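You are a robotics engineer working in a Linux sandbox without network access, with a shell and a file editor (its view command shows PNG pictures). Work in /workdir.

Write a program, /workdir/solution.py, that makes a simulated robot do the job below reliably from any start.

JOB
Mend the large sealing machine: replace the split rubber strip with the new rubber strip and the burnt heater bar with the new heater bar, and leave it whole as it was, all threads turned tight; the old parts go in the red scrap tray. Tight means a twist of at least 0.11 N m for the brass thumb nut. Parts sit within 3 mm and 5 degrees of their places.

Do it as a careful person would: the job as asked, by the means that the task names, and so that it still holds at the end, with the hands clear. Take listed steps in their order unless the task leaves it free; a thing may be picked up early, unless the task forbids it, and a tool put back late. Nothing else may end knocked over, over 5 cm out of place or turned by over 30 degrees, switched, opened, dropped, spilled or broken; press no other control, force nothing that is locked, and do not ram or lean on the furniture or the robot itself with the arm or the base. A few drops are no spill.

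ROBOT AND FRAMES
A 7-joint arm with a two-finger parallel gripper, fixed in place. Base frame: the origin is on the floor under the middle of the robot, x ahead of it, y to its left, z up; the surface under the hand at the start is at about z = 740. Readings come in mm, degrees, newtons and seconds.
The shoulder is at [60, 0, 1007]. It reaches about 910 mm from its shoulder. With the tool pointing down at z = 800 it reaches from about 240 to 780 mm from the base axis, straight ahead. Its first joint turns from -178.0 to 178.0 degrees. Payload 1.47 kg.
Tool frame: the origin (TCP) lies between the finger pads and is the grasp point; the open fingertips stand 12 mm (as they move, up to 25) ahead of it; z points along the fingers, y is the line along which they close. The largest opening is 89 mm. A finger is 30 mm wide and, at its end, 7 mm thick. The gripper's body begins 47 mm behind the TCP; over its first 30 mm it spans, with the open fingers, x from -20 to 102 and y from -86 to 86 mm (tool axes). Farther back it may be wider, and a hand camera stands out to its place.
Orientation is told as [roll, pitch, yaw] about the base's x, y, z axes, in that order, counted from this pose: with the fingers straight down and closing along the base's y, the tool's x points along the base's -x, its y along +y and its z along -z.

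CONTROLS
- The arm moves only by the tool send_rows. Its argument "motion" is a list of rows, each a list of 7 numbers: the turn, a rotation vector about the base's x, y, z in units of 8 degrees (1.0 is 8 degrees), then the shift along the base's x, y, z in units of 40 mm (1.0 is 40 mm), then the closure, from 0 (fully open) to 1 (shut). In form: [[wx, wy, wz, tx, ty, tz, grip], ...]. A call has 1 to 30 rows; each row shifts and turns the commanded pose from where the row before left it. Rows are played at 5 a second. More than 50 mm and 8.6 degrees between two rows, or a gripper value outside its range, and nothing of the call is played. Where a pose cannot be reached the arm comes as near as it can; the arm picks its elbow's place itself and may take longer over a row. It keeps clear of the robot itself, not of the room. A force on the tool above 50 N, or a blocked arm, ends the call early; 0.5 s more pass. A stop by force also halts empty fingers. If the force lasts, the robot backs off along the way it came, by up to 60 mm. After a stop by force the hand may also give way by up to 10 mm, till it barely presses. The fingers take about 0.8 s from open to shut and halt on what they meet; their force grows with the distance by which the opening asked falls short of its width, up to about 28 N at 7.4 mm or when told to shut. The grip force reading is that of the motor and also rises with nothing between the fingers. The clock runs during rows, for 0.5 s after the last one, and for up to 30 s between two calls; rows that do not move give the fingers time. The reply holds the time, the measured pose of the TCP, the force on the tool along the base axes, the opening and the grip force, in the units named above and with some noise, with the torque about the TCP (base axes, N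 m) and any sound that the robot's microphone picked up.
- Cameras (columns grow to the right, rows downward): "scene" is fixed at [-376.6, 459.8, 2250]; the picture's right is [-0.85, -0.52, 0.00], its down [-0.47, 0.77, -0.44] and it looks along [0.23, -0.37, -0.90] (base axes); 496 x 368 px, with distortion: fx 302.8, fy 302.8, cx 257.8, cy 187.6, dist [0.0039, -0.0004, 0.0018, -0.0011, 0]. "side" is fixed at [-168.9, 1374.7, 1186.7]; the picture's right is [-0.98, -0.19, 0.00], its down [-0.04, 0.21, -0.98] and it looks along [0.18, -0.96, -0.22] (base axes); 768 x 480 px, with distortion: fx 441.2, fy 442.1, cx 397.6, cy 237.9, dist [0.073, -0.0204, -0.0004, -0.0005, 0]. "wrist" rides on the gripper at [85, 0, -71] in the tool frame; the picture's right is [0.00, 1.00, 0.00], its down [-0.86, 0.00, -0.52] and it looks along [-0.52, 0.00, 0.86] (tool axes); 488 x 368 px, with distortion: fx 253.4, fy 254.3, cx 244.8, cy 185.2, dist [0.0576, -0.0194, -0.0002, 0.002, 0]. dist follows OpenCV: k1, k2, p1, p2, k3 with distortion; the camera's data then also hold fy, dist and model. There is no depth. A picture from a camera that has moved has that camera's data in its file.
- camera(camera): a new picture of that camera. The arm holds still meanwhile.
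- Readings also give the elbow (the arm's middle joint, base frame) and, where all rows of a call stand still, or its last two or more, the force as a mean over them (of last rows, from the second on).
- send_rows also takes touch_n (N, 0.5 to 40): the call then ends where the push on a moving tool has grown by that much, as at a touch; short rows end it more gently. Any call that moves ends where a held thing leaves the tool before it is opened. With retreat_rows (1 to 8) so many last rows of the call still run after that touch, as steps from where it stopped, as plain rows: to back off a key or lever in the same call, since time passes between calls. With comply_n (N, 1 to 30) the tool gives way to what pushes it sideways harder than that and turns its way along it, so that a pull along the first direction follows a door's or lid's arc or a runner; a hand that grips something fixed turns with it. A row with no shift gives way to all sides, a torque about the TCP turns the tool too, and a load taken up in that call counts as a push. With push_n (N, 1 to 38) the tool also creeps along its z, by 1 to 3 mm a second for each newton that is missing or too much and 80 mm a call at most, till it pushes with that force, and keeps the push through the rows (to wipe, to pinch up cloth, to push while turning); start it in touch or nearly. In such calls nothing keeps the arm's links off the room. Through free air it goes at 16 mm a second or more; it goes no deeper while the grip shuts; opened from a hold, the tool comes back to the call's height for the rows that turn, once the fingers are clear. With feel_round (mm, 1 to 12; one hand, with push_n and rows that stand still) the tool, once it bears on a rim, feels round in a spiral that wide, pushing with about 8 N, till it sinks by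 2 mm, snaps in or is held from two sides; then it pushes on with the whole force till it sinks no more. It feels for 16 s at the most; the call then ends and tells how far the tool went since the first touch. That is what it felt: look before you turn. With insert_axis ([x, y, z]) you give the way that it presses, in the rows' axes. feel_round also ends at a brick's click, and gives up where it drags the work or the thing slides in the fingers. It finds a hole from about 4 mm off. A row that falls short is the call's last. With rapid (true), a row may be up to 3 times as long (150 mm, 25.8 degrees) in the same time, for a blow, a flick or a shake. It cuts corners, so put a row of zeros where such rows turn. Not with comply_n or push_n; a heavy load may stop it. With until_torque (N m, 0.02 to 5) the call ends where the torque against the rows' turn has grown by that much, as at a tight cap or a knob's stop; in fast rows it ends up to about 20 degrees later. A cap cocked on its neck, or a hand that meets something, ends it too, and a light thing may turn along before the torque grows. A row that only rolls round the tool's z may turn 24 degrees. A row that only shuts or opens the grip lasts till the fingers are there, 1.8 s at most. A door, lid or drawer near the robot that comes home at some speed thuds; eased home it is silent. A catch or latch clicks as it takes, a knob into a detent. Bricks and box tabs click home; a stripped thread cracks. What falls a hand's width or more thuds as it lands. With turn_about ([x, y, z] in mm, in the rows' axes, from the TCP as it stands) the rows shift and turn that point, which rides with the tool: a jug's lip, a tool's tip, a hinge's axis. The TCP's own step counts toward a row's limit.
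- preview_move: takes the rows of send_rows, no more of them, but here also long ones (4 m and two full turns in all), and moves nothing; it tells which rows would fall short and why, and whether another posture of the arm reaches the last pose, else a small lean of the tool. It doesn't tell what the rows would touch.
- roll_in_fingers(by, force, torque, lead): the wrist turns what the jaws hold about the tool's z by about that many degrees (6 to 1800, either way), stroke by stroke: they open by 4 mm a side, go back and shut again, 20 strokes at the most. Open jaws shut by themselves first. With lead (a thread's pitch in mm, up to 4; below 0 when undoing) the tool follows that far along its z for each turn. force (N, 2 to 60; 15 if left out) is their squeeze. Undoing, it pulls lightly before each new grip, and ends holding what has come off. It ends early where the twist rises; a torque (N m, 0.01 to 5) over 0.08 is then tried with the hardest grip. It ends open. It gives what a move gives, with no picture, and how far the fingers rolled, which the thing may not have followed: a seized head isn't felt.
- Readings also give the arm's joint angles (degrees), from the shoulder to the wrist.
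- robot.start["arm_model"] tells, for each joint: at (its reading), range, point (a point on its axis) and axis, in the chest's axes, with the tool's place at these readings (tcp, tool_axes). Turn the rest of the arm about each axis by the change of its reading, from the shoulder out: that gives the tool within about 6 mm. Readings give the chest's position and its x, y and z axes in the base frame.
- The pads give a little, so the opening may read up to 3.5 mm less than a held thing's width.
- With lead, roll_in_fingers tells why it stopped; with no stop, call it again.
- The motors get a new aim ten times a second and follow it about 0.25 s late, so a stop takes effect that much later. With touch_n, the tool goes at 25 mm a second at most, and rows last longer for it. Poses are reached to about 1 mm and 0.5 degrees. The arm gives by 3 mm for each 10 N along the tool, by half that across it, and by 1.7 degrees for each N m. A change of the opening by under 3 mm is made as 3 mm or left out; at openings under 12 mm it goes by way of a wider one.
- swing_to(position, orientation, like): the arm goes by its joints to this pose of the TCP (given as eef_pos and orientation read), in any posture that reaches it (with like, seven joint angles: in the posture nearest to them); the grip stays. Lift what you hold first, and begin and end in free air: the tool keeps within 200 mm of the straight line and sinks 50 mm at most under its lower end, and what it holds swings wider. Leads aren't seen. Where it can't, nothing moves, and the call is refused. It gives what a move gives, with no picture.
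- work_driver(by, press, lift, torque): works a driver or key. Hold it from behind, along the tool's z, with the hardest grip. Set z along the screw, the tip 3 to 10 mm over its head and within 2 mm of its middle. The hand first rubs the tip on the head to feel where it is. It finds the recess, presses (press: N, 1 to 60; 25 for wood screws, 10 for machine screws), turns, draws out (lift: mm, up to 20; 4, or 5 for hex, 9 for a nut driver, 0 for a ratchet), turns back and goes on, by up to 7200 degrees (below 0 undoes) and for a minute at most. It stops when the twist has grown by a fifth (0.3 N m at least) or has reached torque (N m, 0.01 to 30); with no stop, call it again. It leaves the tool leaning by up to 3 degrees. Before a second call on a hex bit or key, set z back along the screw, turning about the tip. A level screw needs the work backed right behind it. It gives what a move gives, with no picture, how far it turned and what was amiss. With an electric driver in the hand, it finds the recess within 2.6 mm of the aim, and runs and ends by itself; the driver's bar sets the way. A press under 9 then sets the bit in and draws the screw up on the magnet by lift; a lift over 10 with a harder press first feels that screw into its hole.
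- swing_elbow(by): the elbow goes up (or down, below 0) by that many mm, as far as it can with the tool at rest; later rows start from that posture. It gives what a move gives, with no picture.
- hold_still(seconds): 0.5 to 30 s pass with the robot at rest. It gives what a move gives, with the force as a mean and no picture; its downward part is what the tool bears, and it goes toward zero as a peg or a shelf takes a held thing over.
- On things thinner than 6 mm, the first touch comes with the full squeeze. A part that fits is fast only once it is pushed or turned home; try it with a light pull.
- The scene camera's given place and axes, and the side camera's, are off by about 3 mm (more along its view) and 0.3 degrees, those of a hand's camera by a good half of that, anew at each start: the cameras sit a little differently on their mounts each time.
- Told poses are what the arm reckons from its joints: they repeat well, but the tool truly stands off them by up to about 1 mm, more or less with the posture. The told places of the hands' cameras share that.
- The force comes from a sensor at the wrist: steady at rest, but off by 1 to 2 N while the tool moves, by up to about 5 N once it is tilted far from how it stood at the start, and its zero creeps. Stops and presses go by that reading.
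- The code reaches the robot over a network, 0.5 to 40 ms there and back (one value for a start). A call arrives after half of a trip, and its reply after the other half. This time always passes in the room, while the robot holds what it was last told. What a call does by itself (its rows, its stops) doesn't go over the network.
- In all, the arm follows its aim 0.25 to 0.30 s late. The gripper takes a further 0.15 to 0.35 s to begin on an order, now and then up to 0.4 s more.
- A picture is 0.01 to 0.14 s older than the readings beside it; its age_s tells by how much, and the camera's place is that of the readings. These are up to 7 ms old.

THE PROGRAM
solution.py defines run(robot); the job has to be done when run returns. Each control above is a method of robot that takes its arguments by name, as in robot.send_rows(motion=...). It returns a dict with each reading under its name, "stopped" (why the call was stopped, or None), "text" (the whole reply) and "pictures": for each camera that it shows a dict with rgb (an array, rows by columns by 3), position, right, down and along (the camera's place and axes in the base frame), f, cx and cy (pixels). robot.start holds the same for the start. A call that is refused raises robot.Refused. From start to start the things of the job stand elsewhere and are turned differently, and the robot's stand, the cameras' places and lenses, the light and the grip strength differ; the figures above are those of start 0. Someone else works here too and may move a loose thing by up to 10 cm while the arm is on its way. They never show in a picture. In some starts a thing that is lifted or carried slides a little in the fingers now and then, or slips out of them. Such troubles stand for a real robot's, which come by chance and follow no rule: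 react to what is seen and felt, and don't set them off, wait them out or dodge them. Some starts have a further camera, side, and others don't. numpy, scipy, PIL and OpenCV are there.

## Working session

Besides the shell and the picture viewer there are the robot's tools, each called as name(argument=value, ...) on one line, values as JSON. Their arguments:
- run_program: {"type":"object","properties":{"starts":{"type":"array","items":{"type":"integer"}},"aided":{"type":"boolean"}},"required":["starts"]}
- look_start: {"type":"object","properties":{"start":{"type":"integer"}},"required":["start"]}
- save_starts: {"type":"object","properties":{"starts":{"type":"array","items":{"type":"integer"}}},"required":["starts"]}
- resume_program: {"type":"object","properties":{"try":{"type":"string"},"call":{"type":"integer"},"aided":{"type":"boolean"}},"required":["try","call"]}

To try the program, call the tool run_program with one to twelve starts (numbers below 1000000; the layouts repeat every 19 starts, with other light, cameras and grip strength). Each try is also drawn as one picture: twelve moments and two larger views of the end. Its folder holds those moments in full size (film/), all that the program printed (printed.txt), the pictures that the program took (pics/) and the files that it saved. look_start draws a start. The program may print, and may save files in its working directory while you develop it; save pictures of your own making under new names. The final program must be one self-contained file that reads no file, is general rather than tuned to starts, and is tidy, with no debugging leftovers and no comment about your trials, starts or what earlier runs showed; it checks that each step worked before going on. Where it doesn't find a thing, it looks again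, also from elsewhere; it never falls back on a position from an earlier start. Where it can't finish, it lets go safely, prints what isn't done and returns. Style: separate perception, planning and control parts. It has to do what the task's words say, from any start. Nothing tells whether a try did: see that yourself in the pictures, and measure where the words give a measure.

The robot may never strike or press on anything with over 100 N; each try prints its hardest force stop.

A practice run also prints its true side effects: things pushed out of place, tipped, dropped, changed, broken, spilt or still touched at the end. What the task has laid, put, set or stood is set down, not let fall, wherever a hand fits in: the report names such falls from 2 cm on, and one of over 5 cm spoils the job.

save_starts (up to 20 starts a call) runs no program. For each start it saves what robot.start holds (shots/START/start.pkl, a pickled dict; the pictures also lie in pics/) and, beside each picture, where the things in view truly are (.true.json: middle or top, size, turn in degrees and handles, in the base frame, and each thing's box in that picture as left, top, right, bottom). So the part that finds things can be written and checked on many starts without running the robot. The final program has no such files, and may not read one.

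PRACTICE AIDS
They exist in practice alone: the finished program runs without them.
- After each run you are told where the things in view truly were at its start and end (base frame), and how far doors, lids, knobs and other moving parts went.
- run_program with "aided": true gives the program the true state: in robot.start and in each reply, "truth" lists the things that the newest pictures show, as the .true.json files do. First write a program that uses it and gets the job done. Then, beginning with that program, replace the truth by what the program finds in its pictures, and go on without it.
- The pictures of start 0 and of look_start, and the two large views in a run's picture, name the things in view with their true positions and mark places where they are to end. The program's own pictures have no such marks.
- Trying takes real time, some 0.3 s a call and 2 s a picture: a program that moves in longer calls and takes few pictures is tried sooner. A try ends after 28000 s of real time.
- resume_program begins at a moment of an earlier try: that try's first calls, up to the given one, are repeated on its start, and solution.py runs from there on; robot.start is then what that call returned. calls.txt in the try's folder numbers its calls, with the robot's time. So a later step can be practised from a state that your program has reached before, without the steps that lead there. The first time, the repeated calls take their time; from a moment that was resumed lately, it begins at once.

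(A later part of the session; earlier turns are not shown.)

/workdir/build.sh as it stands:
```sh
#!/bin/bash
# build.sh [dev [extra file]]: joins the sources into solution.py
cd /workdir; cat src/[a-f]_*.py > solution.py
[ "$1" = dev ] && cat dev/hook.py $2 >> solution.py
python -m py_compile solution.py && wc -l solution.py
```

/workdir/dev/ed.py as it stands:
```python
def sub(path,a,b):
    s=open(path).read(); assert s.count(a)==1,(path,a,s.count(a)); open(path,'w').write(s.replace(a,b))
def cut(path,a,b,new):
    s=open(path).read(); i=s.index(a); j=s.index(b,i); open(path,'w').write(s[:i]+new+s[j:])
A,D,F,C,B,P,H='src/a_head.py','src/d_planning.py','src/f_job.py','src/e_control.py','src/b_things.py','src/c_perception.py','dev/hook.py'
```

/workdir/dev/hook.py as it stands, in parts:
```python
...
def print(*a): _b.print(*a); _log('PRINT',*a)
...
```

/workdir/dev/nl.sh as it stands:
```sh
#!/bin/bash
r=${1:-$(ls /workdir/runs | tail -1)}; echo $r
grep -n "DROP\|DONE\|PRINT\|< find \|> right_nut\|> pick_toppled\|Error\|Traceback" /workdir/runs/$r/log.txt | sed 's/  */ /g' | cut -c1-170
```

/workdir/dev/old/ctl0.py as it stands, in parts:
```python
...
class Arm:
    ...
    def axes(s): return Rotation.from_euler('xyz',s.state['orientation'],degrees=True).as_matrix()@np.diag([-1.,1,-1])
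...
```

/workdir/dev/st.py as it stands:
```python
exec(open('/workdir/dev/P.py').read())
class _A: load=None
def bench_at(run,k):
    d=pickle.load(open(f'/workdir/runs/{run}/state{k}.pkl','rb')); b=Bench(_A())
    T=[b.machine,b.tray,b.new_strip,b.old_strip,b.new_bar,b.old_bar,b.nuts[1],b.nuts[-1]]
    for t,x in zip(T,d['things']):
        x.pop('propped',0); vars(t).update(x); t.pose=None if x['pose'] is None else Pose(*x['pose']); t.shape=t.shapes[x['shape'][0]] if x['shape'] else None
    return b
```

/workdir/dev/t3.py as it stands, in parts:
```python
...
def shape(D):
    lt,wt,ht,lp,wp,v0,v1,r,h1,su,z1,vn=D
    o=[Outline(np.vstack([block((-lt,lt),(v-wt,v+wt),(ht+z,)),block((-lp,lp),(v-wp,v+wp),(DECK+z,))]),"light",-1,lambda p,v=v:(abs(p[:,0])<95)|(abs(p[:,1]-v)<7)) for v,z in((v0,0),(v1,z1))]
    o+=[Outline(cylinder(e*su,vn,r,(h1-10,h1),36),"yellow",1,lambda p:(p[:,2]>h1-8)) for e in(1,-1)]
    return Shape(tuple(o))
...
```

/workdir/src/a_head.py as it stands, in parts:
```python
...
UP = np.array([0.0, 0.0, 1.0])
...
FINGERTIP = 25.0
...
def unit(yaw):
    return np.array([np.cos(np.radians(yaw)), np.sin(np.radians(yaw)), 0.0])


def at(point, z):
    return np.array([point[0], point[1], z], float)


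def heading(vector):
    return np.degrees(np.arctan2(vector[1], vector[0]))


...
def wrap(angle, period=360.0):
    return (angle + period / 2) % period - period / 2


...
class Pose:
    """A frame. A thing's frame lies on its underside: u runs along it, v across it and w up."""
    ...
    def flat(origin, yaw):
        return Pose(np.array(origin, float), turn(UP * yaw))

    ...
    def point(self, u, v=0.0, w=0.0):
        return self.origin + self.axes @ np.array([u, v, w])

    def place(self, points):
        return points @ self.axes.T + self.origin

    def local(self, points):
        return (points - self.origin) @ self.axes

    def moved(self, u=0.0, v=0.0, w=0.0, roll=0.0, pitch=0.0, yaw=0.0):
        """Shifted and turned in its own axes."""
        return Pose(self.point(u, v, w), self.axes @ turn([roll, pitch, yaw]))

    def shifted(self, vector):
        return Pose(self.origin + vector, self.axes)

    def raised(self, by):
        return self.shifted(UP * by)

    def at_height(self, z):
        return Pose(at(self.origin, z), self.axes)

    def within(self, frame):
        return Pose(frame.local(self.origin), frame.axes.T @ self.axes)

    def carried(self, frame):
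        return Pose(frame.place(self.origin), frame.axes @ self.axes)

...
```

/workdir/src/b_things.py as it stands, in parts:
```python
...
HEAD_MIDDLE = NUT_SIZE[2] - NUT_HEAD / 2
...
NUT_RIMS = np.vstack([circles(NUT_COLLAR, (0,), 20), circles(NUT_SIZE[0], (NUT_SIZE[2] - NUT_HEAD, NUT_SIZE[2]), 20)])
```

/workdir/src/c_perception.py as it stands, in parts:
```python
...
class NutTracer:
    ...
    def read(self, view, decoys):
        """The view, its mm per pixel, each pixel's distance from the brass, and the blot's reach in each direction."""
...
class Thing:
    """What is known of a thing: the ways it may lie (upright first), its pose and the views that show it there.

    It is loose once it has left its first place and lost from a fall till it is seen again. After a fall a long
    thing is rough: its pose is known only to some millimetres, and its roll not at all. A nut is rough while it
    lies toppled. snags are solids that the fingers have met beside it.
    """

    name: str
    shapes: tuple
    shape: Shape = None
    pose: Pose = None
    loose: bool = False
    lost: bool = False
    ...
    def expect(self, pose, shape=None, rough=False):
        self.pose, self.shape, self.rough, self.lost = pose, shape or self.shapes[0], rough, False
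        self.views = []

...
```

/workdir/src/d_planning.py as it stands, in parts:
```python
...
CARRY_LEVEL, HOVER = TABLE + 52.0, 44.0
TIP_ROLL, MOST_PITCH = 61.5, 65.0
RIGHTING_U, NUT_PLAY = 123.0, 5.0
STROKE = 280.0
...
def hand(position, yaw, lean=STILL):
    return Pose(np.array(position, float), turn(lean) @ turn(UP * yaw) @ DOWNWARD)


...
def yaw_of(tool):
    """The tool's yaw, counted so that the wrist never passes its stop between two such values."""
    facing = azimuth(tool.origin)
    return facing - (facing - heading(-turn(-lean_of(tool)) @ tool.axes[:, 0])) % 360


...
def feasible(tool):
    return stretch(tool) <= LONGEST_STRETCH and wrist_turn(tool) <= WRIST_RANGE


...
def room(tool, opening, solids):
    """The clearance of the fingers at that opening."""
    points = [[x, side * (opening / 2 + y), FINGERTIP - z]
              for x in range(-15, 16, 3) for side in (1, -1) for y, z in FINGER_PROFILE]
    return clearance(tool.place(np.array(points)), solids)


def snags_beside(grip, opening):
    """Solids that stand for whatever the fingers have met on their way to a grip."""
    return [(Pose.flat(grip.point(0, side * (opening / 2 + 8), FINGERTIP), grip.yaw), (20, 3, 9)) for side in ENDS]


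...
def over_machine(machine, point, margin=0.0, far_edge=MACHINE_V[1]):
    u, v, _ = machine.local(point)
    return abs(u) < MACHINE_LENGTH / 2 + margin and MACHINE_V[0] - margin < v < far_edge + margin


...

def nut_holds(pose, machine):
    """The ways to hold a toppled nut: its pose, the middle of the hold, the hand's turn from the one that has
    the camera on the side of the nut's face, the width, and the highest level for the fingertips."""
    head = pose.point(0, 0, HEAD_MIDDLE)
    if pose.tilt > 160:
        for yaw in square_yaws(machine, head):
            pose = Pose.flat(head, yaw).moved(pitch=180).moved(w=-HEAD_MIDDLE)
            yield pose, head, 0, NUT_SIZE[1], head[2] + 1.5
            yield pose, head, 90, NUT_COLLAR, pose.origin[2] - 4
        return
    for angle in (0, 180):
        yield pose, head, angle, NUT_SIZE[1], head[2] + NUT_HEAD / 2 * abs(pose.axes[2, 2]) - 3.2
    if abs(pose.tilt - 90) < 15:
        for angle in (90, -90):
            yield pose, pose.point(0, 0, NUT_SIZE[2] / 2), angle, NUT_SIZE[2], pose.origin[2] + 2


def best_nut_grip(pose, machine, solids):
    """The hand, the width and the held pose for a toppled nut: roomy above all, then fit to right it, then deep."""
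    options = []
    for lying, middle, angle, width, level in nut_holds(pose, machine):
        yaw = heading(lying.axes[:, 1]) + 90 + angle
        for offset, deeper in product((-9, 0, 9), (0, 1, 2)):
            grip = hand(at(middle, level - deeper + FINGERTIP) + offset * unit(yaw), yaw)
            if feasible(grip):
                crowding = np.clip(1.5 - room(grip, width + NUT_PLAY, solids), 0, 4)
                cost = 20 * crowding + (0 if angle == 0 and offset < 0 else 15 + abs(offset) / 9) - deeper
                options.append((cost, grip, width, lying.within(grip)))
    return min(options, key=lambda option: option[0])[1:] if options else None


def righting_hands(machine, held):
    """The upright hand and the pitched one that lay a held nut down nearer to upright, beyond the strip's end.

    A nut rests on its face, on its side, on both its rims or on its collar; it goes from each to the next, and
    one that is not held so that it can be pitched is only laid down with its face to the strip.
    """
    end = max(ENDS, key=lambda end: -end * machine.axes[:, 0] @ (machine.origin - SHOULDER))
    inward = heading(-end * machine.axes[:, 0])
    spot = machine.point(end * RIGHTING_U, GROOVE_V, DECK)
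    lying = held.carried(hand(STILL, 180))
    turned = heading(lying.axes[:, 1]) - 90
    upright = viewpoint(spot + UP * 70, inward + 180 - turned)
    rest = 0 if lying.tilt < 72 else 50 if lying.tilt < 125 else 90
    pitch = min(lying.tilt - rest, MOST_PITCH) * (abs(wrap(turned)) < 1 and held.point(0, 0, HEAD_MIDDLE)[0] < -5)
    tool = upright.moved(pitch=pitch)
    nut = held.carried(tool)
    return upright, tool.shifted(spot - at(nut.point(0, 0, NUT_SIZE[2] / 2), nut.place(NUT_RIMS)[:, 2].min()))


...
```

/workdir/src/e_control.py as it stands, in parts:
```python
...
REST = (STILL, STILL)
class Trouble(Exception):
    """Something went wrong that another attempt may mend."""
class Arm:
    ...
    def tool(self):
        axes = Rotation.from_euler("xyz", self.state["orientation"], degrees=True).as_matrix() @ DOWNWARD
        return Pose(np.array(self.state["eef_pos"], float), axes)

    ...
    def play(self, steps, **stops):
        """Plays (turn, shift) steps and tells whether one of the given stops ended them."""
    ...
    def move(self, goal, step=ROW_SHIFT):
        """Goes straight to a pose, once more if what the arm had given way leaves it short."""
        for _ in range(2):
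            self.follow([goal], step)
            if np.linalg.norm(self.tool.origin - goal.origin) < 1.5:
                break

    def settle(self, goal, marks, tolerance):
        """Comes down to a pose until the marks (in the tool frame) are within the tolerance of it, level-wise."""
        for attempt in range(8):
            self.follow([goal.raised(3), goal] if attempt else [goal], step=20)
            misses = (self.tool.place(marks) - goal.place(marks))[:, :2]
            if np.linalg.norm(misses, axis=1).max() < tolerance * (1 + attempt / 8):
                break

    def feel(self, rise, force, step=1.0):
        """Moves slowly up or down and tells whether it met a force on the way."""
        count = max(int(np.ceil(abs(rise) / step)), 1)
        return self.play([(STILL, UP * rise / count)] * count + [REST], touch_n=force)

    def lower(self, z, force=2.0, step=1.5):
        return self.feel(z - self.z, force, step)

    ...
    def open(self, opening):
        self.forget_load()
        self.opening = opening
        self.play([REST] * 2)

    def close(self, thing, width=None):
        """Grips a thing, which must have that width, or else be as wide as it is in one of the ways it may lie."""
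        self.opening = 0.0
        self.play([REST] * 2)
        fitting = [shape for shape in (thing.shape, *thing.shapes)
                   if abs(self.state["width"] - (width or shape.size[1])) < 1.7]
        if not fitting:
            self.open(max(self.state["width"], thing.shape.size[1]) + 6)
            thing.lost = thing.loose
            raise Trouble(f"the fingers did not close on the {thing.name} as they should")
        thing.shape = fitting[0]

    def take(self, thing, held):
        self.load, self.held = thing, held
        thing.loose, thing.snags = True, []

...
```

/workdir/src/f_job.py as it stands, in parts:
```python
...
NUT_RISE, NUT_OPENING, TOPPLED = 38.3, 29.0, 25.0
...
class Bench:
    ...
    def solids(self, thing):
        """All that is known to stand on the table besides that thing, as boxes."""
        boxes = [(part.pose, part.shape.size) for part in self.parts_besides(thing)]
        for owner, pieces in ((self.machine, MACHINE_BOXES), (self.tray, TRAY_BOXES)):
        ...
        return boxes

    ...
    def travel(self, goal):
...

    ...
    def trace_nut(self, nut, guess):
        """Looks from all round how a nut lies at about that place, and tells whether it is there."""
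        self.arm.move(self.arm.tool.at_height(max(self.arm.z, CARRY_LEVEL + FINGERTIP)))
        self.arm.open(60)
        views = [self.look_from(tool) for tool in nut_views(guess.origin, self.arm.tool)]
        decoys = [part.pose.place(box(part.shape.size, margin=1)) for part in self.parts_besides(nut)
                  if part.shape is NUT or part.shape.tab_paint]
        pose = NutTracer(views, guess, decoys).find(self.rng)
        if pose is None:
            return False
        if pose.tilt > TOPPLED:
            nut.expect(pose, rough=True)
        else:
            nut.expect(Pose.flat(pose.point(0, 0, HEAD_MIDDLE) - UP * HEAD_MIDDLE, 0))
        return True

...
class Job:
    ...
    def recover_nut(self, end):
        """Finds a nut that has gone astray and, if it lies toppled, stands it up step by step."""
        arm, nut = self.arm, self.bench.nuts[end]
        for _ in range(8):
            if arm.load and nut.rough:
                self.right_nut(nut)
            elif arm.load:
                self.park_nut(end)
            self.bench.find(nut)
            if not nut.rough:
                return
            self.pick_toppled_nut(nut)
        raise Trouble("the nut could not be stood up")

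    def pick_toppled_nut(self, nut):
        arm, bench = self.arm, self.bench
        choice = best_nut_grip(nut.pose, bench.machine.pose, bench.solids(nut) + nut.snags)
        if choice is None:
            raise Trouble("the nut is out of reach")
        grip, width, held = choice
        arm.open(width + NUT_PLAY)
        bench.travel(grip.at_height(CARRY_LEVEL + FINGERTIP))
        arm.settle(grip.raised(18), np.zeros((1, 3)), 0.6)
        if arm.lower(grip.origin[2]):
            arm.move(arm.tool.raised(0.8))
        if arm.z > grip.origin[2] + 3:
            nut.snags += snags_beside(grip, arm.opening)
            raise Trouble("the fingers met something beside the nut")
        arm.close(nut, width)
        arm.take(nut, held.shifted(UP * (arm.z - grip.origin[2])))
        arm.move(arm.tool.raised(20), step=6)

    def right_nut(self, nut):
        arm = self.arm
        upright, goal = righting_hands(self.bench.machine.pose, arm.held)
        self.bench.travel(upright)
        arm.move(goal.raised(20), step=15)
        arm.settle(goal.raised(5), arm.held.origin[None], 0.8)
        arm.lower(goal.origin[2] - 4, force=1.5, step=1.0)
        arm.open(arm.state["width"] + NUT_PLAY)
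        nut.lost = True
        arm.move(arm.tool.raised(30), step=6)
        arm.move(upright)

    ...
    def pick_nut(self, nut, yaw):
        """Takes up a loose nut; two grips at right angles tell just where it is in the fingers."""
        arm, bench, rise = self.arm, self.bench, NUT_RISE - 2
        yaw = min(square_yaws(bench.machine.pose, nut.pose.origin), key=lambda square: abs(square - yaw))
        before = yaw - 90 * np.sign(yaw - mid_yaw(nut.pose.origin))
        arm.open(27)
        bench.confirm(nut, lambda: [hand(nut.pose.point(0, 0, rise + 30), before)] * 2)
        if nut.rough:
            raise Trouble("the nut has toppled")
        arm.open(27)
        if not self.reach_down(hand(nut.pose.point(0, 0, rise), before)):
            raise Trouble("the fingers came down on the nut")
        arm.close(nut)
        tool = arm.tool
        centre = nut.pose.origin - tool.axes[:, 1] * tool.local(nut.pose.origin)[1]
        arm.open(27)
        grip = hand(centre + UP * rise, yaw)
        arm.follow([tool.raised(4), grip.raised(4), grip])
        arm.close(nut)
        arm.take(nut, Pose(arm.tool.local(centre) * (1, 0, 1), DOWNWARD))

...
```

```bash
cd /workdir; sed -n '61,69p;91,99p' runs/050_start118/log.txt | sed 's/  */ /g' | cut -c1-200; cat > dev/n8.py <<'E'
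exec(open('/workdir/dev/st.py').read())
b=bench_at('036_start118',9); m=b.machine.pose; nut=b.nuts[1]
pose=Pose.flat((414.4,164.8,773.7),-84).moved(pitch=59).moved(w=-9); print(m.local(pose.point(0,0,HEAD_MIDDLE)),pose.yaw-m.yaw)
S=b.solids(nut)
for lying,middle,angle,width,level in nut_holds(pose,m):
    yaw=heading(lying.axes[:,1])+90+angle
    for off in (-9,0,9):
        g=hand(at(middle,level+FINGERTIP)+off*unit(yaw),yaw); print(angle,off,g.origin,level-m.origin[2],feasible(g),room(g,width+NUT_PLAY,S))
E
python dev/n8.py
```

```text
 < find 0.51 0.56 0.75 0.86 mid 414.4 164.8 773.7 tilt 59 head -84 TRUE 414 164 774 y-104 t58 758 789
 > pick_toppled_nut thumb nut
 . #355 2r d[0.0 0.0 0.0] t645 p 401.5 141.5 817.5 o 0.0 0.1 70.0 F 0.1 0.1 0.3 T -0.01 0.01 0.01 w 25.9 q7 132 
 . #356 9r d[14.0 11.3 -0.5] t647 p 415.4 153.0 816.9 o 0.2 -0.3 95.5 F -0.1 0.0 0.2 T 0.01 -0.01 0.02 w 25.9 q7 107 
 . #357 2r d[0.1 -0.2 1.2] t648 p 415.4 153.1 817.8 o 0.1 0.2 95.5 F 0.1 0.1 0.2 T -0.01 0.02 0.02 w 25.9 q7 108 
 . #358 13r d[0.0 0.0 -17.7] touch t652 p 416.4 152.5 802.4 o 0.1 0.2 95.5 F 0.1 -0.3 0.0 T 0.02 0.03 0.02 w 25.9 q7 108 stopped in row 13: the force on the tool chan 
 . #359 2r d[0.0 0.0 0.8] t652 p 416.4 152.5 803.3 o 0.1 0.2 95.5 F 0.3 -0.1 0.0 T 0.04 0.04 0.01 w 25.9 q7 108 
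PRINT Trouble: the fingers met something beside the nut.
> undo_nut 1
 < find 0.51 0.55 0.65 0.92 mid 414.4 164.8 773.9 tilt 59 head -84 TRUE 414 164 774 y-104 t58 758 789
 > pick_toppled_nut thumb nut
 . #378 2r d[0.0 0.0 0.0] t692 p 401.2 140.7 816.7 o -0.1 -0.1 70.5 F 0.2 0.0 0.1 T 0.01 0.04 0.01 w 25.9 q7 132 
 . #379 9r d[14.4 12.1 0.3] t694 p 415.7 153.0 816.9 o -0.2 0.0 95.5 F 0.0 -0.2 0.0 T 0.03 0.01 0.00 w 25.9 q7 108 
 . #380 2r d[-0.1 -0.2 1.4] t695 p 415.4 152.8 818.2 o 0.3 0.2 95.5 F 0.1 0.0 -0.1 T 0.01 0.03 0.01 w 25.9 q7 108 
 . #381 13r d[0.0 0.0 -17.9] touch t698 p 415.7 152.7 802.7 o 0.3 0.2 95.5 F 0.3 -0.1 0.3 T 0.03 0.03 0.01 w 25.9 q7 108 stopped in row 13: the force on the tool chan 
 . #382 2r d[0.0 0.0 0.8] t699 p 415.6 152.8 803.5 o 0.3 0.2 95.5 F 0.2 0.0 0.0 T 0.00 0.03 0.01 w 25.9 q7 108 
PRINT Trouble: the fingers met something beside the nut.
PRINT FAILED the fingers met something beside the nut
[126.26  15.95  35.49] 8.717680598206016
0 -9 [415.65 152.87 800.14] 34.81222931879017 True -0.9220521589092243
0 0 [414.71 161.82 800.14] 34.81222931879017 True -0.9220521589092243
0 9 [413.77 170.77 800.14] 34.81222931879017 True -0.9220521589092243
180 -9 [413.77 170.77 800.14] 34.81222931879017 True -0.9220521589092243
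180 0 [414.71 161.82 800.14] 34.81222931879017 True -0.9220521589092243
180 9 [415.65 152.87 800.14] 34.81222931879017 True -0.9220521589092243
```

```bash
cd /workdir; python - <<'E'
exec(open('dev/ed.py').read())
cut(D,'def nut_holds(','def righting_hands','''def best_nut_grip(pose, machine, solids):
    """The hand, its opening and the held pose for a stray nut: roomy above all, then fit to right it, then deep.

    A grip is fit for that if the nut's face is towards the camera and its head at the pads' other corner.
    """
    head, rims, options = pose.point(0, 0, HEAD_MIDDLE), pose.place(NUT_RIMS), []
    on_end = abs(wrap(pose.tilt, 180)) < 20
    for angle, offset, rise in product(range(0, 360, 30), (-9, 0, 9), (-2.5, -1, 0.5, 2, 7.5)):
        if head[2] + rise > rims[:, 2].max() - NUT_BITE:
            continue
        yaw = angle + (machine.yaw if on_end else heading(pose.axes[:, 1]) + 90)
        across = (rims[rims[:, 2] > head[2] + rise] - head) @ unit(yaw + 90)
        middle = head + offset * unit(yaw) + (across.max() + across.min()) / 2 * unit(yaw + 90)
        grip, opening = hand(middle + UP * (rise + FINGERTIP), yaw), np.ptp(across) + NUT_PLAY
        if feasible(grip):
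            lying = Pose.flat(head, yaw + 180).moved(pitch=pose.tilt).moved(w=-HEAD_MIDDLE) if on_end else pose
            unfit = 0 if (on_end or angle == 0) and offset < 0 else 15 + abs(offset) / 9
            askew = 0 if on_end else 20 * min(abs(wrap(angle, 180)) / 30, 1)
            crowding = np.clip(1.5 - room(grip, opening, solids), 0, 4)
            options.append((20 * crowding + unfit + askew + rise, grip, opening, lying.within(grip)))
    return min(options, key=lambda option: option[0])[1:] if options else None


''')
sub(D,'RIGHTING_U, NUT_PLAY = 123.0, 5.0','RIGHTING_U, NUT_PLAY, NUT_BITE = 123.0, 5.0, 4.5')
sub(C,'''    def close(self, thing, width=None):
        """Grips a thing, which must have that width, or else be as wide as it is in one of the ways it may lie."""
        self.opening = 0.0
        self.play([REST] * 2)
        fitting = [shape for shape in (thing.shape, *thing.shapes)
                   if abs(self.state["width"] - (width or shape.size[1])) < 1.7]
''','''    def close(self, thing, slack=1.7):
        """Grips a thing, which must be as wide as it is in one of the ways it may lie."""
        self.opening = 0.0
        self.play([REST] * 2)
        fitting = [shape for shape in (thing.shape, *thing.shapes) if abs(self.state["width"] - shape.size[1]) < slack]
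''')
cut(F,'    def pick_toppled_nut','    def right_nut','''    def pick_stray_nut(self, nut):
        arm, bench = self.arm, self.bench
        choice = best_nut_grip(nut.pose, bench.machine.pose, bench.solids(nut) + nut.snags)
        if choice is None:
            raise Trouble("the nut is out of reach")
        grip, opening, held = choice
        arm.open(opening)
        bench.travel(grip.at_height(max(CARRY_LEVEL + FINGERTIP, grip.origin[2] + 18)))
        if not arm.lower(grip.origin[2] + 18, force=4.0, step=3.0):
            arm.settle(grip.raised(18), np.zeros((1, 3)), 0.6)
        if arm.lower(grip.origin[2]):
            arm.move(arm.tool.raised(0.5))
        if arm.z - FINGERTIP > nut.pose.place(NUT_RIMS)[:, 2].max() - NUT_BITE + 1:
            nut.snags += snags_beside(grip, opening)
            raise Trouble("the fingers met something beside the nut")
        arm.close(nut, slack=11.5)
        arm.take(nut, held.shifted(UP * (arm.z - grip.origin[2])))
        if arm.feel(20, 6.0, step=2.0):
            arm.open(opening)
            nut.lost = True
            raise Trouble("the fingers took hold of more than the nut")

''')
sub(F,'self.pick_toppled_nut(nut)','self.pick_stray_nut(nut)')
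sub(F,'"""Finds a nut that has gone astray and, if it lies toppled, stands it up step by step."""','"""Finds a nut that has gone astray and, step by step, gets it to stand upright on the machine."""')
sub(F,'''        if pose.tilt > TOPPLED:
            nut.expect(pose, rough=True)''','''        if pose.tilt > TOPPLED or not over_machine(self.machine.pose, pose.origin):
            nut.expect(pose, rough=True)''')
sub(P,'''A nut is rough while it
    lies toppled. snags''','''A nut is rough while it
    lies toppled or off the machine. snags''')
sub(F,'raise Trouble("the nut has toppled")','raise Trouble("the nut has fallen")')
E
sed -i 's/> pick_toppled/> pick_stray/' dev/nl.sh
cat > dev/n8.py <<'E'
exec(open('/workdir/dev/st.py').read())
import time
b=bench_at('036_start118',9); m=b.machine.pose; nut=b.nuts[1]; S=b.solids(nut); rng=np.random.default_rng(0)
for tilt in (58,90,180,0):
  for u,v,z in ((126,16,24),(123,160,24),(128,45,24),(166,60,0)):
    for yaw in ((0,45,90,180) if 0<tilt<180 else (17,)):
        pose=Pose.flat(m.point(u,v,0),m.yaw+yaw).moved(pitch=tilt).moved(w=-HEAD_MIDDLE); pose=pose.raised(m.origin[2]+z-pose.place(NUT_RIMS)[:,2].min())
        t=time.time(); g,o,h=best_nut_grip(pose,m,S); up,goal=righting_hands(m,h); n=h.carried(goal)
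        print(tilt,u,v,yaw,'| yaw',round(wrap(yaw_of(g)-m.yaw-yaw)),'tips',round(g.origin[2]-25-m.origin[2],1),'open',round(o,1),'room',round(room(g,o,S),1),'head',h.point(0,0,HEAD_MIDDLE),'-> tilt',round(n.tilt),'feas',feasible(goal),'room',round(room(goal,o,S),1),round(time.time()-t,2))
E
python dev/n8.py
```

```text
58 126 16 0 | yaw -180 tips 37.6 open 25.3 room 1.9 head [-9. -0. 27.] -> tilt 0 feas True room 8.4 0.11
58 126 16 45 | yaw -180 tips 37.6 open 25.3 room 2.0 head [-9. -0. 27.] -> tilt 0 feas True room 8.4 0.1
58 126 16 90 | yaw -180 tips 37.6 open 25.3 room 2.0 head [-9.  0. 27.] -> tilt 0 feas True room 8.4 0.11
58 126 16 180 | yaw -180 tips 37.6 open 25.3 room 1.9 head [-9. -0. 27.] -> tilt 0 feas True room 8.4 0.17
58 123 160 0 | yaw -180 tips 37.6 open 25.3 room 2.2 head [-9. -0. 27.] -> tilt 0 feas True room 8.4 0.14
58 123 160 45 | yaw -180 tips 37.6 open 25.3 room 2.3 head [-9. -0. 27.] -> tilt 0 feas True room 8.4 0.16
58 123 160 90 | yaw -180 tips 34.6 open 25.3 room 1.6 head [-9.  0. 24.] -> tilt 0 feas True room 6.8 0.11
58 123 160 180 | yaw 180 tips 33.1 open 25.3 room 6.4 head [-9.  -0.  22.5] -> tilt 0 feas True room 6.1 0.11
58 128 45 0 | yaw 180 tips 37.6 open 25.3 room 2.0 head [-9. -0. 27.] -> tilt 0 feas True room 8.4 0.11
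58 128 45 45 | yaw -180 tips 37.6 open 25.3 room 2.0 head [-0. -0. 27.] -> tilt 58 feas True room 6.5 0.09
58 128 45 90 | yaw -180 tips 37.6 open 25.3 room 2.0 head [-9.  0. 27.] -> tilt 0 feas True room 8.4 0.1
58 128 45 180 | yaw -180 tips 36.1 open 25.3 room 2.4 head [-9.  -0.  25.5] -> tilt 0 feas True room 7.6 0.11
58 166 60 0 | yaw -180 tips 9.1 open 25.3 room 7.0 head [-9.  -0.  22.5] -> tilt 0 feas True room 6.1 0.12
58 166 60 45 | yaw 120 tips 10.6 open 25.9 room 0.4 head [-9.   -0.52 24.  ] -> tilt 58 feas True room 1.0 0.13
58 166 60 90 | yaw -90 tips 9.1 open 25.9 room 7.0 head [ 9.    3.06 22.5 ] -> tilt 58 feas False room -0.5 0.12
58 166 60 180 | yaw -180 tips 9.1 open 25.3 room 7.0 head [ 9.   0.  22.5] -> tilt 58 feas True room 2.0 0.11
90 126 16 0 | yaw -180 tips 36.3 open 22.8 room 0.6 head [-9. -0. 27.] -> tilt 50 feas True room 8.5 0.11
90 126 16 45 | yaw -180 tips 36.3 open 22.8 room 0.6 head [-9.  0. 27.] -> tilt 50 feas True room 8.5 0.1
90 126 16 90 | yaw -180 tips 36.3 open 22.8 room 1.7 head [-9. -0. 27.] -> tilt 50 feas True room 8.5 0.11
90 126 16 180 | yaw -180 tips 36.3 open 22.8 room 0.6 head [-9. -0. 27.] -> tilt 50 feas True room 8.5 0.11
90 123 160 0 | yaw -180 tips 31.8 open 25.3 room 5.8 head [-0.   0.  22.5] -> tilt 90 feas True room 5.2 0.11
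90 123 160 45 | yaw 180 tips 36.3 open 22.8 room 0.9 head [-9. -0. 27.] -> tilt 50 feas True room 8.5 0.11
90 123 160 90 | yaw -180 tips 34.8 open 25.3 room 1.7 head [-9.   0.  25.5] -> tilt 50 feas True room 7.3 0.11
90 123 160 180 | yaw 180 tips 31.8 open 25.3 room 5.8 head [-9.  -0.  22.5] -> tilt 50 feas True room 6.4 0.1
90 128 45 0 | yaw -180 tips 31.8 open 25.3 room 2.9 head [-0.   0.  22.5] -> tilt 90 feas True room 5.2 0.11
90 128 45 45 | yaw -180 tips 36.3 open 22.8 room 0.1 head [-9.  0. 27.] -> tilt 50 feas True room 8.5 0.1
90 128 45 90 | yaw -180 tips 36.3 open 22.8 room 0.7 head [-9. -0. 27.] -> tilt 50 feas True room 8.5 0.11
90 128 45 180 | yaw -180 tips 36.3 open 22.8 room 2.6 head [-9. -0. 27.] -> tilt 50 feas True room 8.5 0.11
90 166 60 0 | yaw -180 tips 7.8 open 25.3 room 7.0 head [-9.  -0.  22.5] -> tilt 50 feas True room 6.4 0.11
90 166 60 45 | yaw -30 tips 12.3 open 25.9 room 0.6 head [ 9.  0. 27.] -> tilt 90 feas True room 2.6 0.11
90 166 60 90 | yaw -90 tips 7.8 open 23.0 room 7.0 head [ 9.   3.5 22.5] -> tilt 90 feas False room -1.3 0.1
90 166 60 180 | yaw -180 tips 7.8 open 25.3 room 7.0 head [ 9.   0.  22.5] -> tilt 90 feas True room 2.5 0.1
180 126 16 17 | yaw 73 tips 37.0 open 16.0 room 2.1 head [-9.  -0.  32.5] -> tilt 115 feas True room 9.4 0.14
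180 123 160 17 | yaw -17 tips 27.0 open 25.4 room 1.7 head [-9.  -0.  22.5] -> tilt 115 feas True room 5.1 0.14
180 128 45 17 | yaw -17 tips 37.0 open 15.9 room 3.3 head [-9.  -0.  32.5] -> tilt 115 feas True room 9.4 0.14
180 166 60 17 | yaw 163 tips 3.0 open 25.4 room 7.0 head [-9.   0.  22.5] -> tilt 115 feas True room 5.1 0.13
0 126 16 17 | yaw -77 tips 37.0 open 25.4 room 1.4 head [-9.   0.  25.5] -> tilt 0 feas True room 6.5 0.08
0 123 160 17 | yaw -17 tips 34.0 open 25.4 room 6.5 head [-9.  -0.  22.5] -> tilt 0 feas True room 6.5 0.08
0 128 45 17 | yaw -17 tips 35.5 open 25.4 room 1.8 head [-9. -0. 24.] -> tilt 0 feas True room 6.5 0.08
0 166 60 17 | yaw 163 tips 10.0 open 25.4 room 7.0 head [-9.   0.  22.5] -> tilt 0 feas True room 6.5 0.08
```

```bash
cd /workdir; cp dev/nutexp.py dev/e1.py; echo "_CFG.update(resume=('036_start118',9),n=5,seed=2,cap=1200,survey=1,tries=3,pitches=(45,60,65))" >> dev/e1.py; ./build.sh dev dev/e1.py
```

```text
2138 solution.py
```

resume_program(try="036_start118", call=312, aided=true)

```text
start 118: the program crashed; ended at 2344 s after 890 calls; force stops 0; side effects: none; picture: runs/051_start118/film.png
truly, at the start (base frame, mm): large vacuum sealer middle [433.0, 287.0, 758.0], turned -93.0 degrees; new heater bar middle [650.0, 238.0, 746.0], turned -84.0 degrees; brass thumb nut middle [410.0, 410.0, 773.0], turned -93.0 degrees; brass thumb nut middle [399.0, 166.0, 773.0], turned -93.0 degrees; foam ring middle [447.0, 286.0, 768.0], turned -93.0 degrees; foam ring middle [523.0, 283.0, 768.0], turned -93.0 degrees; new rubber strip middle [696.0, 205.0, 747.0], turned -88.0 degrees; split rubber strip middle [564.0, 281.0, 767.0], turned -93.0 degrees; burnt heater bar middle [405.0, 288.0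, 767.0], turned -93.0 degrees; scrap top [536.0, -91.0, 744.0], turned -80.0 degrees; large sealer lid middle [536.0, 282.0, 752.0], turned to 180.0 degrees (shut 0.0, open 180.0); red scrap tray middle [536.0, -91.0, 751.0], turned -80.0 degrees; leaflet middle [827.0, 91.0, 873.0], turned -91.0 degrees; white card box lid flap middle [513.0, 469.0, 741.0], turned to 0.0 degrees (shut 90.0, open 0.0)
truly, at the end (base frame, mm): large vacuum sealer middle [432.0, 287.0, 758.0], turned -93.0 degrees; new heater bar middle [404.0, 289.0, 767.0], turned -93.0 degrees; brass thumb nut middle [452.0, 410.0, 773.0], turned -59.0 degrees; brass thumb nut middle [558.0, 165.0, 775.0], turned -2.0 degrees; foam ring middle [446.0, 286.0, 768.0], turned -93.0 degrees; foam ring middle [522.0, 283.0, 768.0], turned -93.0 degrees; new rubber strip middle [564.0, 280.0, 767.0], turned -93.0 degrees; split rubber strip middle [529.0, -65.0, 751.0], turned -170.0 degrees; burnt heater bar middle [535.0, -93.0, 750.0], turned -170.0 degrees; scrap top [536.0, -90.0, 744.0], turned -80.0 degrees; large sealer lid middle [536.0, 282.0, 752.0], turned to 180.0 degrees (shut 0.0, open 180.0); red scrap tray middle [536.0, -90.0, 751.0], turned -80.0 degrees; leaflet middle [827.0, 91.0, 873.0], turned -91.0 degrees; white card box lid flap middle [513.0, 469.0, 741.0], turned to 0.0 degrees (shut 90.0, open 0.0); white card box left lid wing middle [604.0, 548.0, 741.0], turned to 0.0 degrees (shut 90.0, open 0.0); white card box lid middle [513.0, 550.0, 741.0], turned to 0.0 degrees (shut 90.0, open 0.0)
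truly, parts that move: large sealer lid turns from 0 (shut) to 180 (open) degrees: 180 at the start, 180 to 180 on the way, 180 at the end; white card box lid flap turns from 90 (shut) to 0 (open) degrees: 0 at the start, 0 to 0 on the way, 0 at the end; white card box right lid wing turns from 90 (shut) to 0 (open) degrees: 0 at the start, 0 to 0 on the way, 0 at the end; white card box lid turns from 90 (shut) to 0 (open) degrees: 0 at the start, 0 to 0 on the way, 0 at the end; white card box left lid wing turns from 90 (shut) to 0 (open) degrees: 0 at the start, 0 to 0 on the way, 0 at the end; white card box right back ear turns from 90 (shut) to 0 (open) degrees: 0 at the start, 0 to 0 on the way, 0 at the end; white card box back wall turns from 90 (shut) to 0 (open) degrees: -0 at the start, -0 to -0 on the way, -0 at the end
Trouble: the nut could not be stood up.
Trouble: the fingers did not close on the thumb nut as they should.
Traceback (most recent call last):
  File "solution.py", line 2077, in run
    try: _run(_R(robot))
         ~~~~^^^^^^^^^^^
  File "solution.py", line 2005, in run
    job.persist(steps[0][1])
    ~~~~~~~~~~~^^^^^^^^^^^^^
  File "solution.py", line 1510, in persist
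    return step()
  File "solution.py", line 2099, in <lambda>
    if _CFG['exp']: return [('experiment',lambda:_CFG['exp'](self))]
                                                 ~~~~~~~~~~~^^^^^^
  File "solution.py", line 2123, in _nutexp
    job.persist(lambda:job.undo_nut(end),tries=_CFG.get('tries',2))
    ~~~~~~~~~~~^^^^^^^^^^^^^^^^^^^^^^^^^^^^^^^^^^^^^^^^^^^^^^^^^^^^
  File "solution.py", line 1510, in persist
    return step()
  File "solution.py", line 2123, in <lambda>
    job.persist(lambda:job.undo_nut(end),tries=_CFG.get('tries',2))
                       ~~~~~~~~~~~~^^^^^
  File "solution.py", line 2048, in g
    try: r=f(self,*a,**k)
           ~^^^^^^^^^^^^^
  File "solution.py", line 1849, in undo_nut
    self.recover_nut(end)
    ~~~~~~~~~~~~~~~~^^^^^
  File "solution.py", line 2048, in g
    try: r=f(self,*a,**k)
           ~^^^^^^^^^^^^^
  File "solution.py", line 1864, in recover_nut
    self.pick_stray_nut(nut)
    ~~~~~~~~~~~~~~~~~~~^^^^^
  File "solution.py", line 2048, in g
    try: r=f(self,*a,**k)
           ~^^^^^^^^^^^^^
  File "solution.py", line 1873, in pick_stray_nut
    arm.open(opening)
    ~~~~~~~~^^^^^^^^^
  File "solution.py", line 1206, in open
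    self.play([REST] * 2)
    ~~~~~~~~~^^^^^^^^^^^^
  File "solution.py", line 2135, in _capped
    if _cnt[0]>_CFG.get('cap',1500): raise RuntimeError('cap')
                                     ^^^^^^^^^^^^^^^^^^^^^^^^^
RuntimeError: cap
```

```bash
cd /workdir; dev/nl.sh | head -70
```

```text
051_start118
40:DROP 0 1 123 15 pitch 65 yaw -86 TRUE 413 164 774 y-102 t58 759 789
62: < find 0.51 0.56 0.72 0.90 mid 413.6 165.3 773.8 tilt 59 head -84 TRUE 413 164 774 y-102 t58 759 789
63: > pick_stray_nut thumb nut
73: > right_nut thumb nut
101: < find 0.50 0.63 0.64 2.54 mid 558.0 157.5 774.1 tilt 3 head -230 TRUE 557 157 773 y79 t0 764 783
138:DONE 0 441.3 161.1 764.0 TRUE 440 161 773 y79 t0 764 783
176:DROP 1 1 126 15 pitch 60 yaw -129 TRUE 408 157 775 y150 t90 764 785
198: < find 0.74 0.76 0.79 0.88 mid 407.7 157.8 774.3 tilt 92 head -118 TRUE 408 157 775 y150 t90 764 785
199: > pick_stray_nut thumb nut
207: > right_nut thumb nut
236: < find 0.82 0.96 1.08 1.70 mid 557.4 163.8 775.3 tilt 94 head 85 TRUE 557 163 775 y-3 t90 763 786
237: > pick_stray_nut thumb nut
248: > right_nut thumb nut
275: < find 0.86 1.12 1.21 1.31 mid 557.8 165.7 775.4 tilt 89 head 87 TRUE 557 165 775 y-1 t90 762 787
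276: > pick_stray_nut thumb nut
286: > right_nut thumb nut
313: < find 0.82 1.03 1.15 1.44 mid 558.9 165.6 775.2 tilt 91 head 85 TRUE 558 165 775 y-3 t90 763 786
314: > pick_stray_nut thumb nut
323: > right_nut thumb nut
350: < find 0.83 1.12 1.13 1.34 mid 557.7 165.1 775.3 tilt 90 head 88 TRUE 557 164 775 y-1 t90 763 786
351: > pick_stray_nut thumb nut
360: > right_nut thumb nut
387: < find 0.84 0.96 1.04 1.72 mid 558.6 163.5 775.1 tilt 94 head 84 TRUE 558 163 775 y-4 t90 762 787
388: > pick_stray_nut thumb nut
397: > right_nut thumb nut
424: < find 0.84 1.16 1.22 1.30 mid 558.9 165.3 775.2 tilt 90 head 88 TRUE 558 165 775 y0 t90 763 786
425: > pick_stray_nut thumb nut
434: > right_nut thumb nut
461: < find 0.82 1.02 1.17 1.45 mid 558.0 164.1 775.1 tilt 91 head 87 TRUE 558 164 775 y-2 t90 763 787
462: > pick_stray_nut thumb nut
471:PRINT Trouble: the nut could not be stood up.
474: > right_nut thumb nut
501: < find 0.82 1.09 1.15 1.41 mid 558.7 164.7 774.9 tilt 91 head 86 TRUE 558 164 775 y-3 t90 762 787
502: > pick_stray_nut thumb nut
511: > right_nut thumb nut
538: < find 0.84 1.10 1.21 1.29 mid 558.9 164.3 775.2 tilt 89 head 88 TRUE 558 164 775 y-1 t90 763 786
539: > pick_stray_nut thumb nut
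548: > right_nut thumb nut
575: < find 0.64 0.67 0.69 0.92 mid 557.9 157.9 774.3 tilt 60 head 89 TRUE 557 157 774 y-5 t58 759 789
576: > pick_stray_nut thumb nut
589: > right_nut thumb nut
616: < find 0.53 0.56 0.61 2.55 mid 558.5 158.0 773.9 tilt 3 head -198 TRUE 558 158 773 y-15 t0 764 783
653:DONE 1 439.7 162.6 764.0 TRUE 439 162 773 y-14 t0 764 783
693:DROP 2 -1 124 19 pitch 45 yaw -59 TRUE 432 406 774 y-163 t48 758 791
715: < find 0.52 0.66 0.82 1.09 mid 432.1 406.6 774.8 tilt 50 head -59 TRUE 432 406 774 y-163 t48 758 791
716: > pick_stray_nut thumb nut
727: > right_nut thumb nut
755: < find 0.55 0.60 0.65 2.46 mid 557.2 157.3 774.0 tilt 3 head -177 TRUE 556 157 773 y-23 t0 764 783
793:DONE 2 452.2 408.5 764.5 TRUE 452 408 773 y-23 t0 764 783
832:DROP 3 -1 124 45 pitch 45 yaw -122 TRUE 451 417 773 y-59 t0 764 783
854: < find 0.48 0.54 0.56 0.64 mid 451.2 416.8 774.1 tilt 2 head -17 TRUE 451 417 773 y-59 t0 764 783
890:DONE 3 452.8 411.1 764.5 TRUE 452 410 773 y-59 t0 764 783
929:DROP 4 1 120 29 pitch 60 yaw -57 TRUE 441 152 777 y-53 t142 761 794
951: < find 0.62 0.78 0.89 0.92 mid 441.1 152.8 777.1 tilt 139 head -95 TRUE 441 152 777 y-53 t142 761 794
952: > pick_stray_nut thumb nut
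960:PRINT Trouble: the fingers did not close on the thumb nut as they should.
983: < find 0.54 0.83 0.84 0.89 mid 427.3 155.9 774.1 tilt 91 head -16 TRUE 427 155 774 y-104 t90 762 786
984: > pick_stray_nut thumb nut
994: > right_nut thumb nut
1021: < find 0.87 0.99 1.16 1.38 mid 558.3 164.6 775.0 tilt 90 head 85 TRUE 558 163 775 y-4 t90 763 787
1022: > pick_stray_nut thumb nut
1031: > right_nut thumb nut
1058: < find 0.85 1.12 1.13 1.37 mid 558.2 165.2 774.9 tilt 89 head 87 TRUE 558 164 775 y-2 t90 763 787
1059: > pick_stray_nut thumb nut
1068: > right_nut thumb nut
1095: < find 0.80 0.89 1.06 1.53 mid 557.4 163.6 775.1 tilt 98 head 84 TRUE 557 163 775 y-3 t90 763 786
1096: > pick_stray_nut thumb nut
1105: > right_nut thumb nut
1132: < find 0.84 1.07 1.13 1.34 mid 558.6 165.6 774.9 tilt 91 head 86 TRUE 558 165 775 y-2 t90 763 787
```

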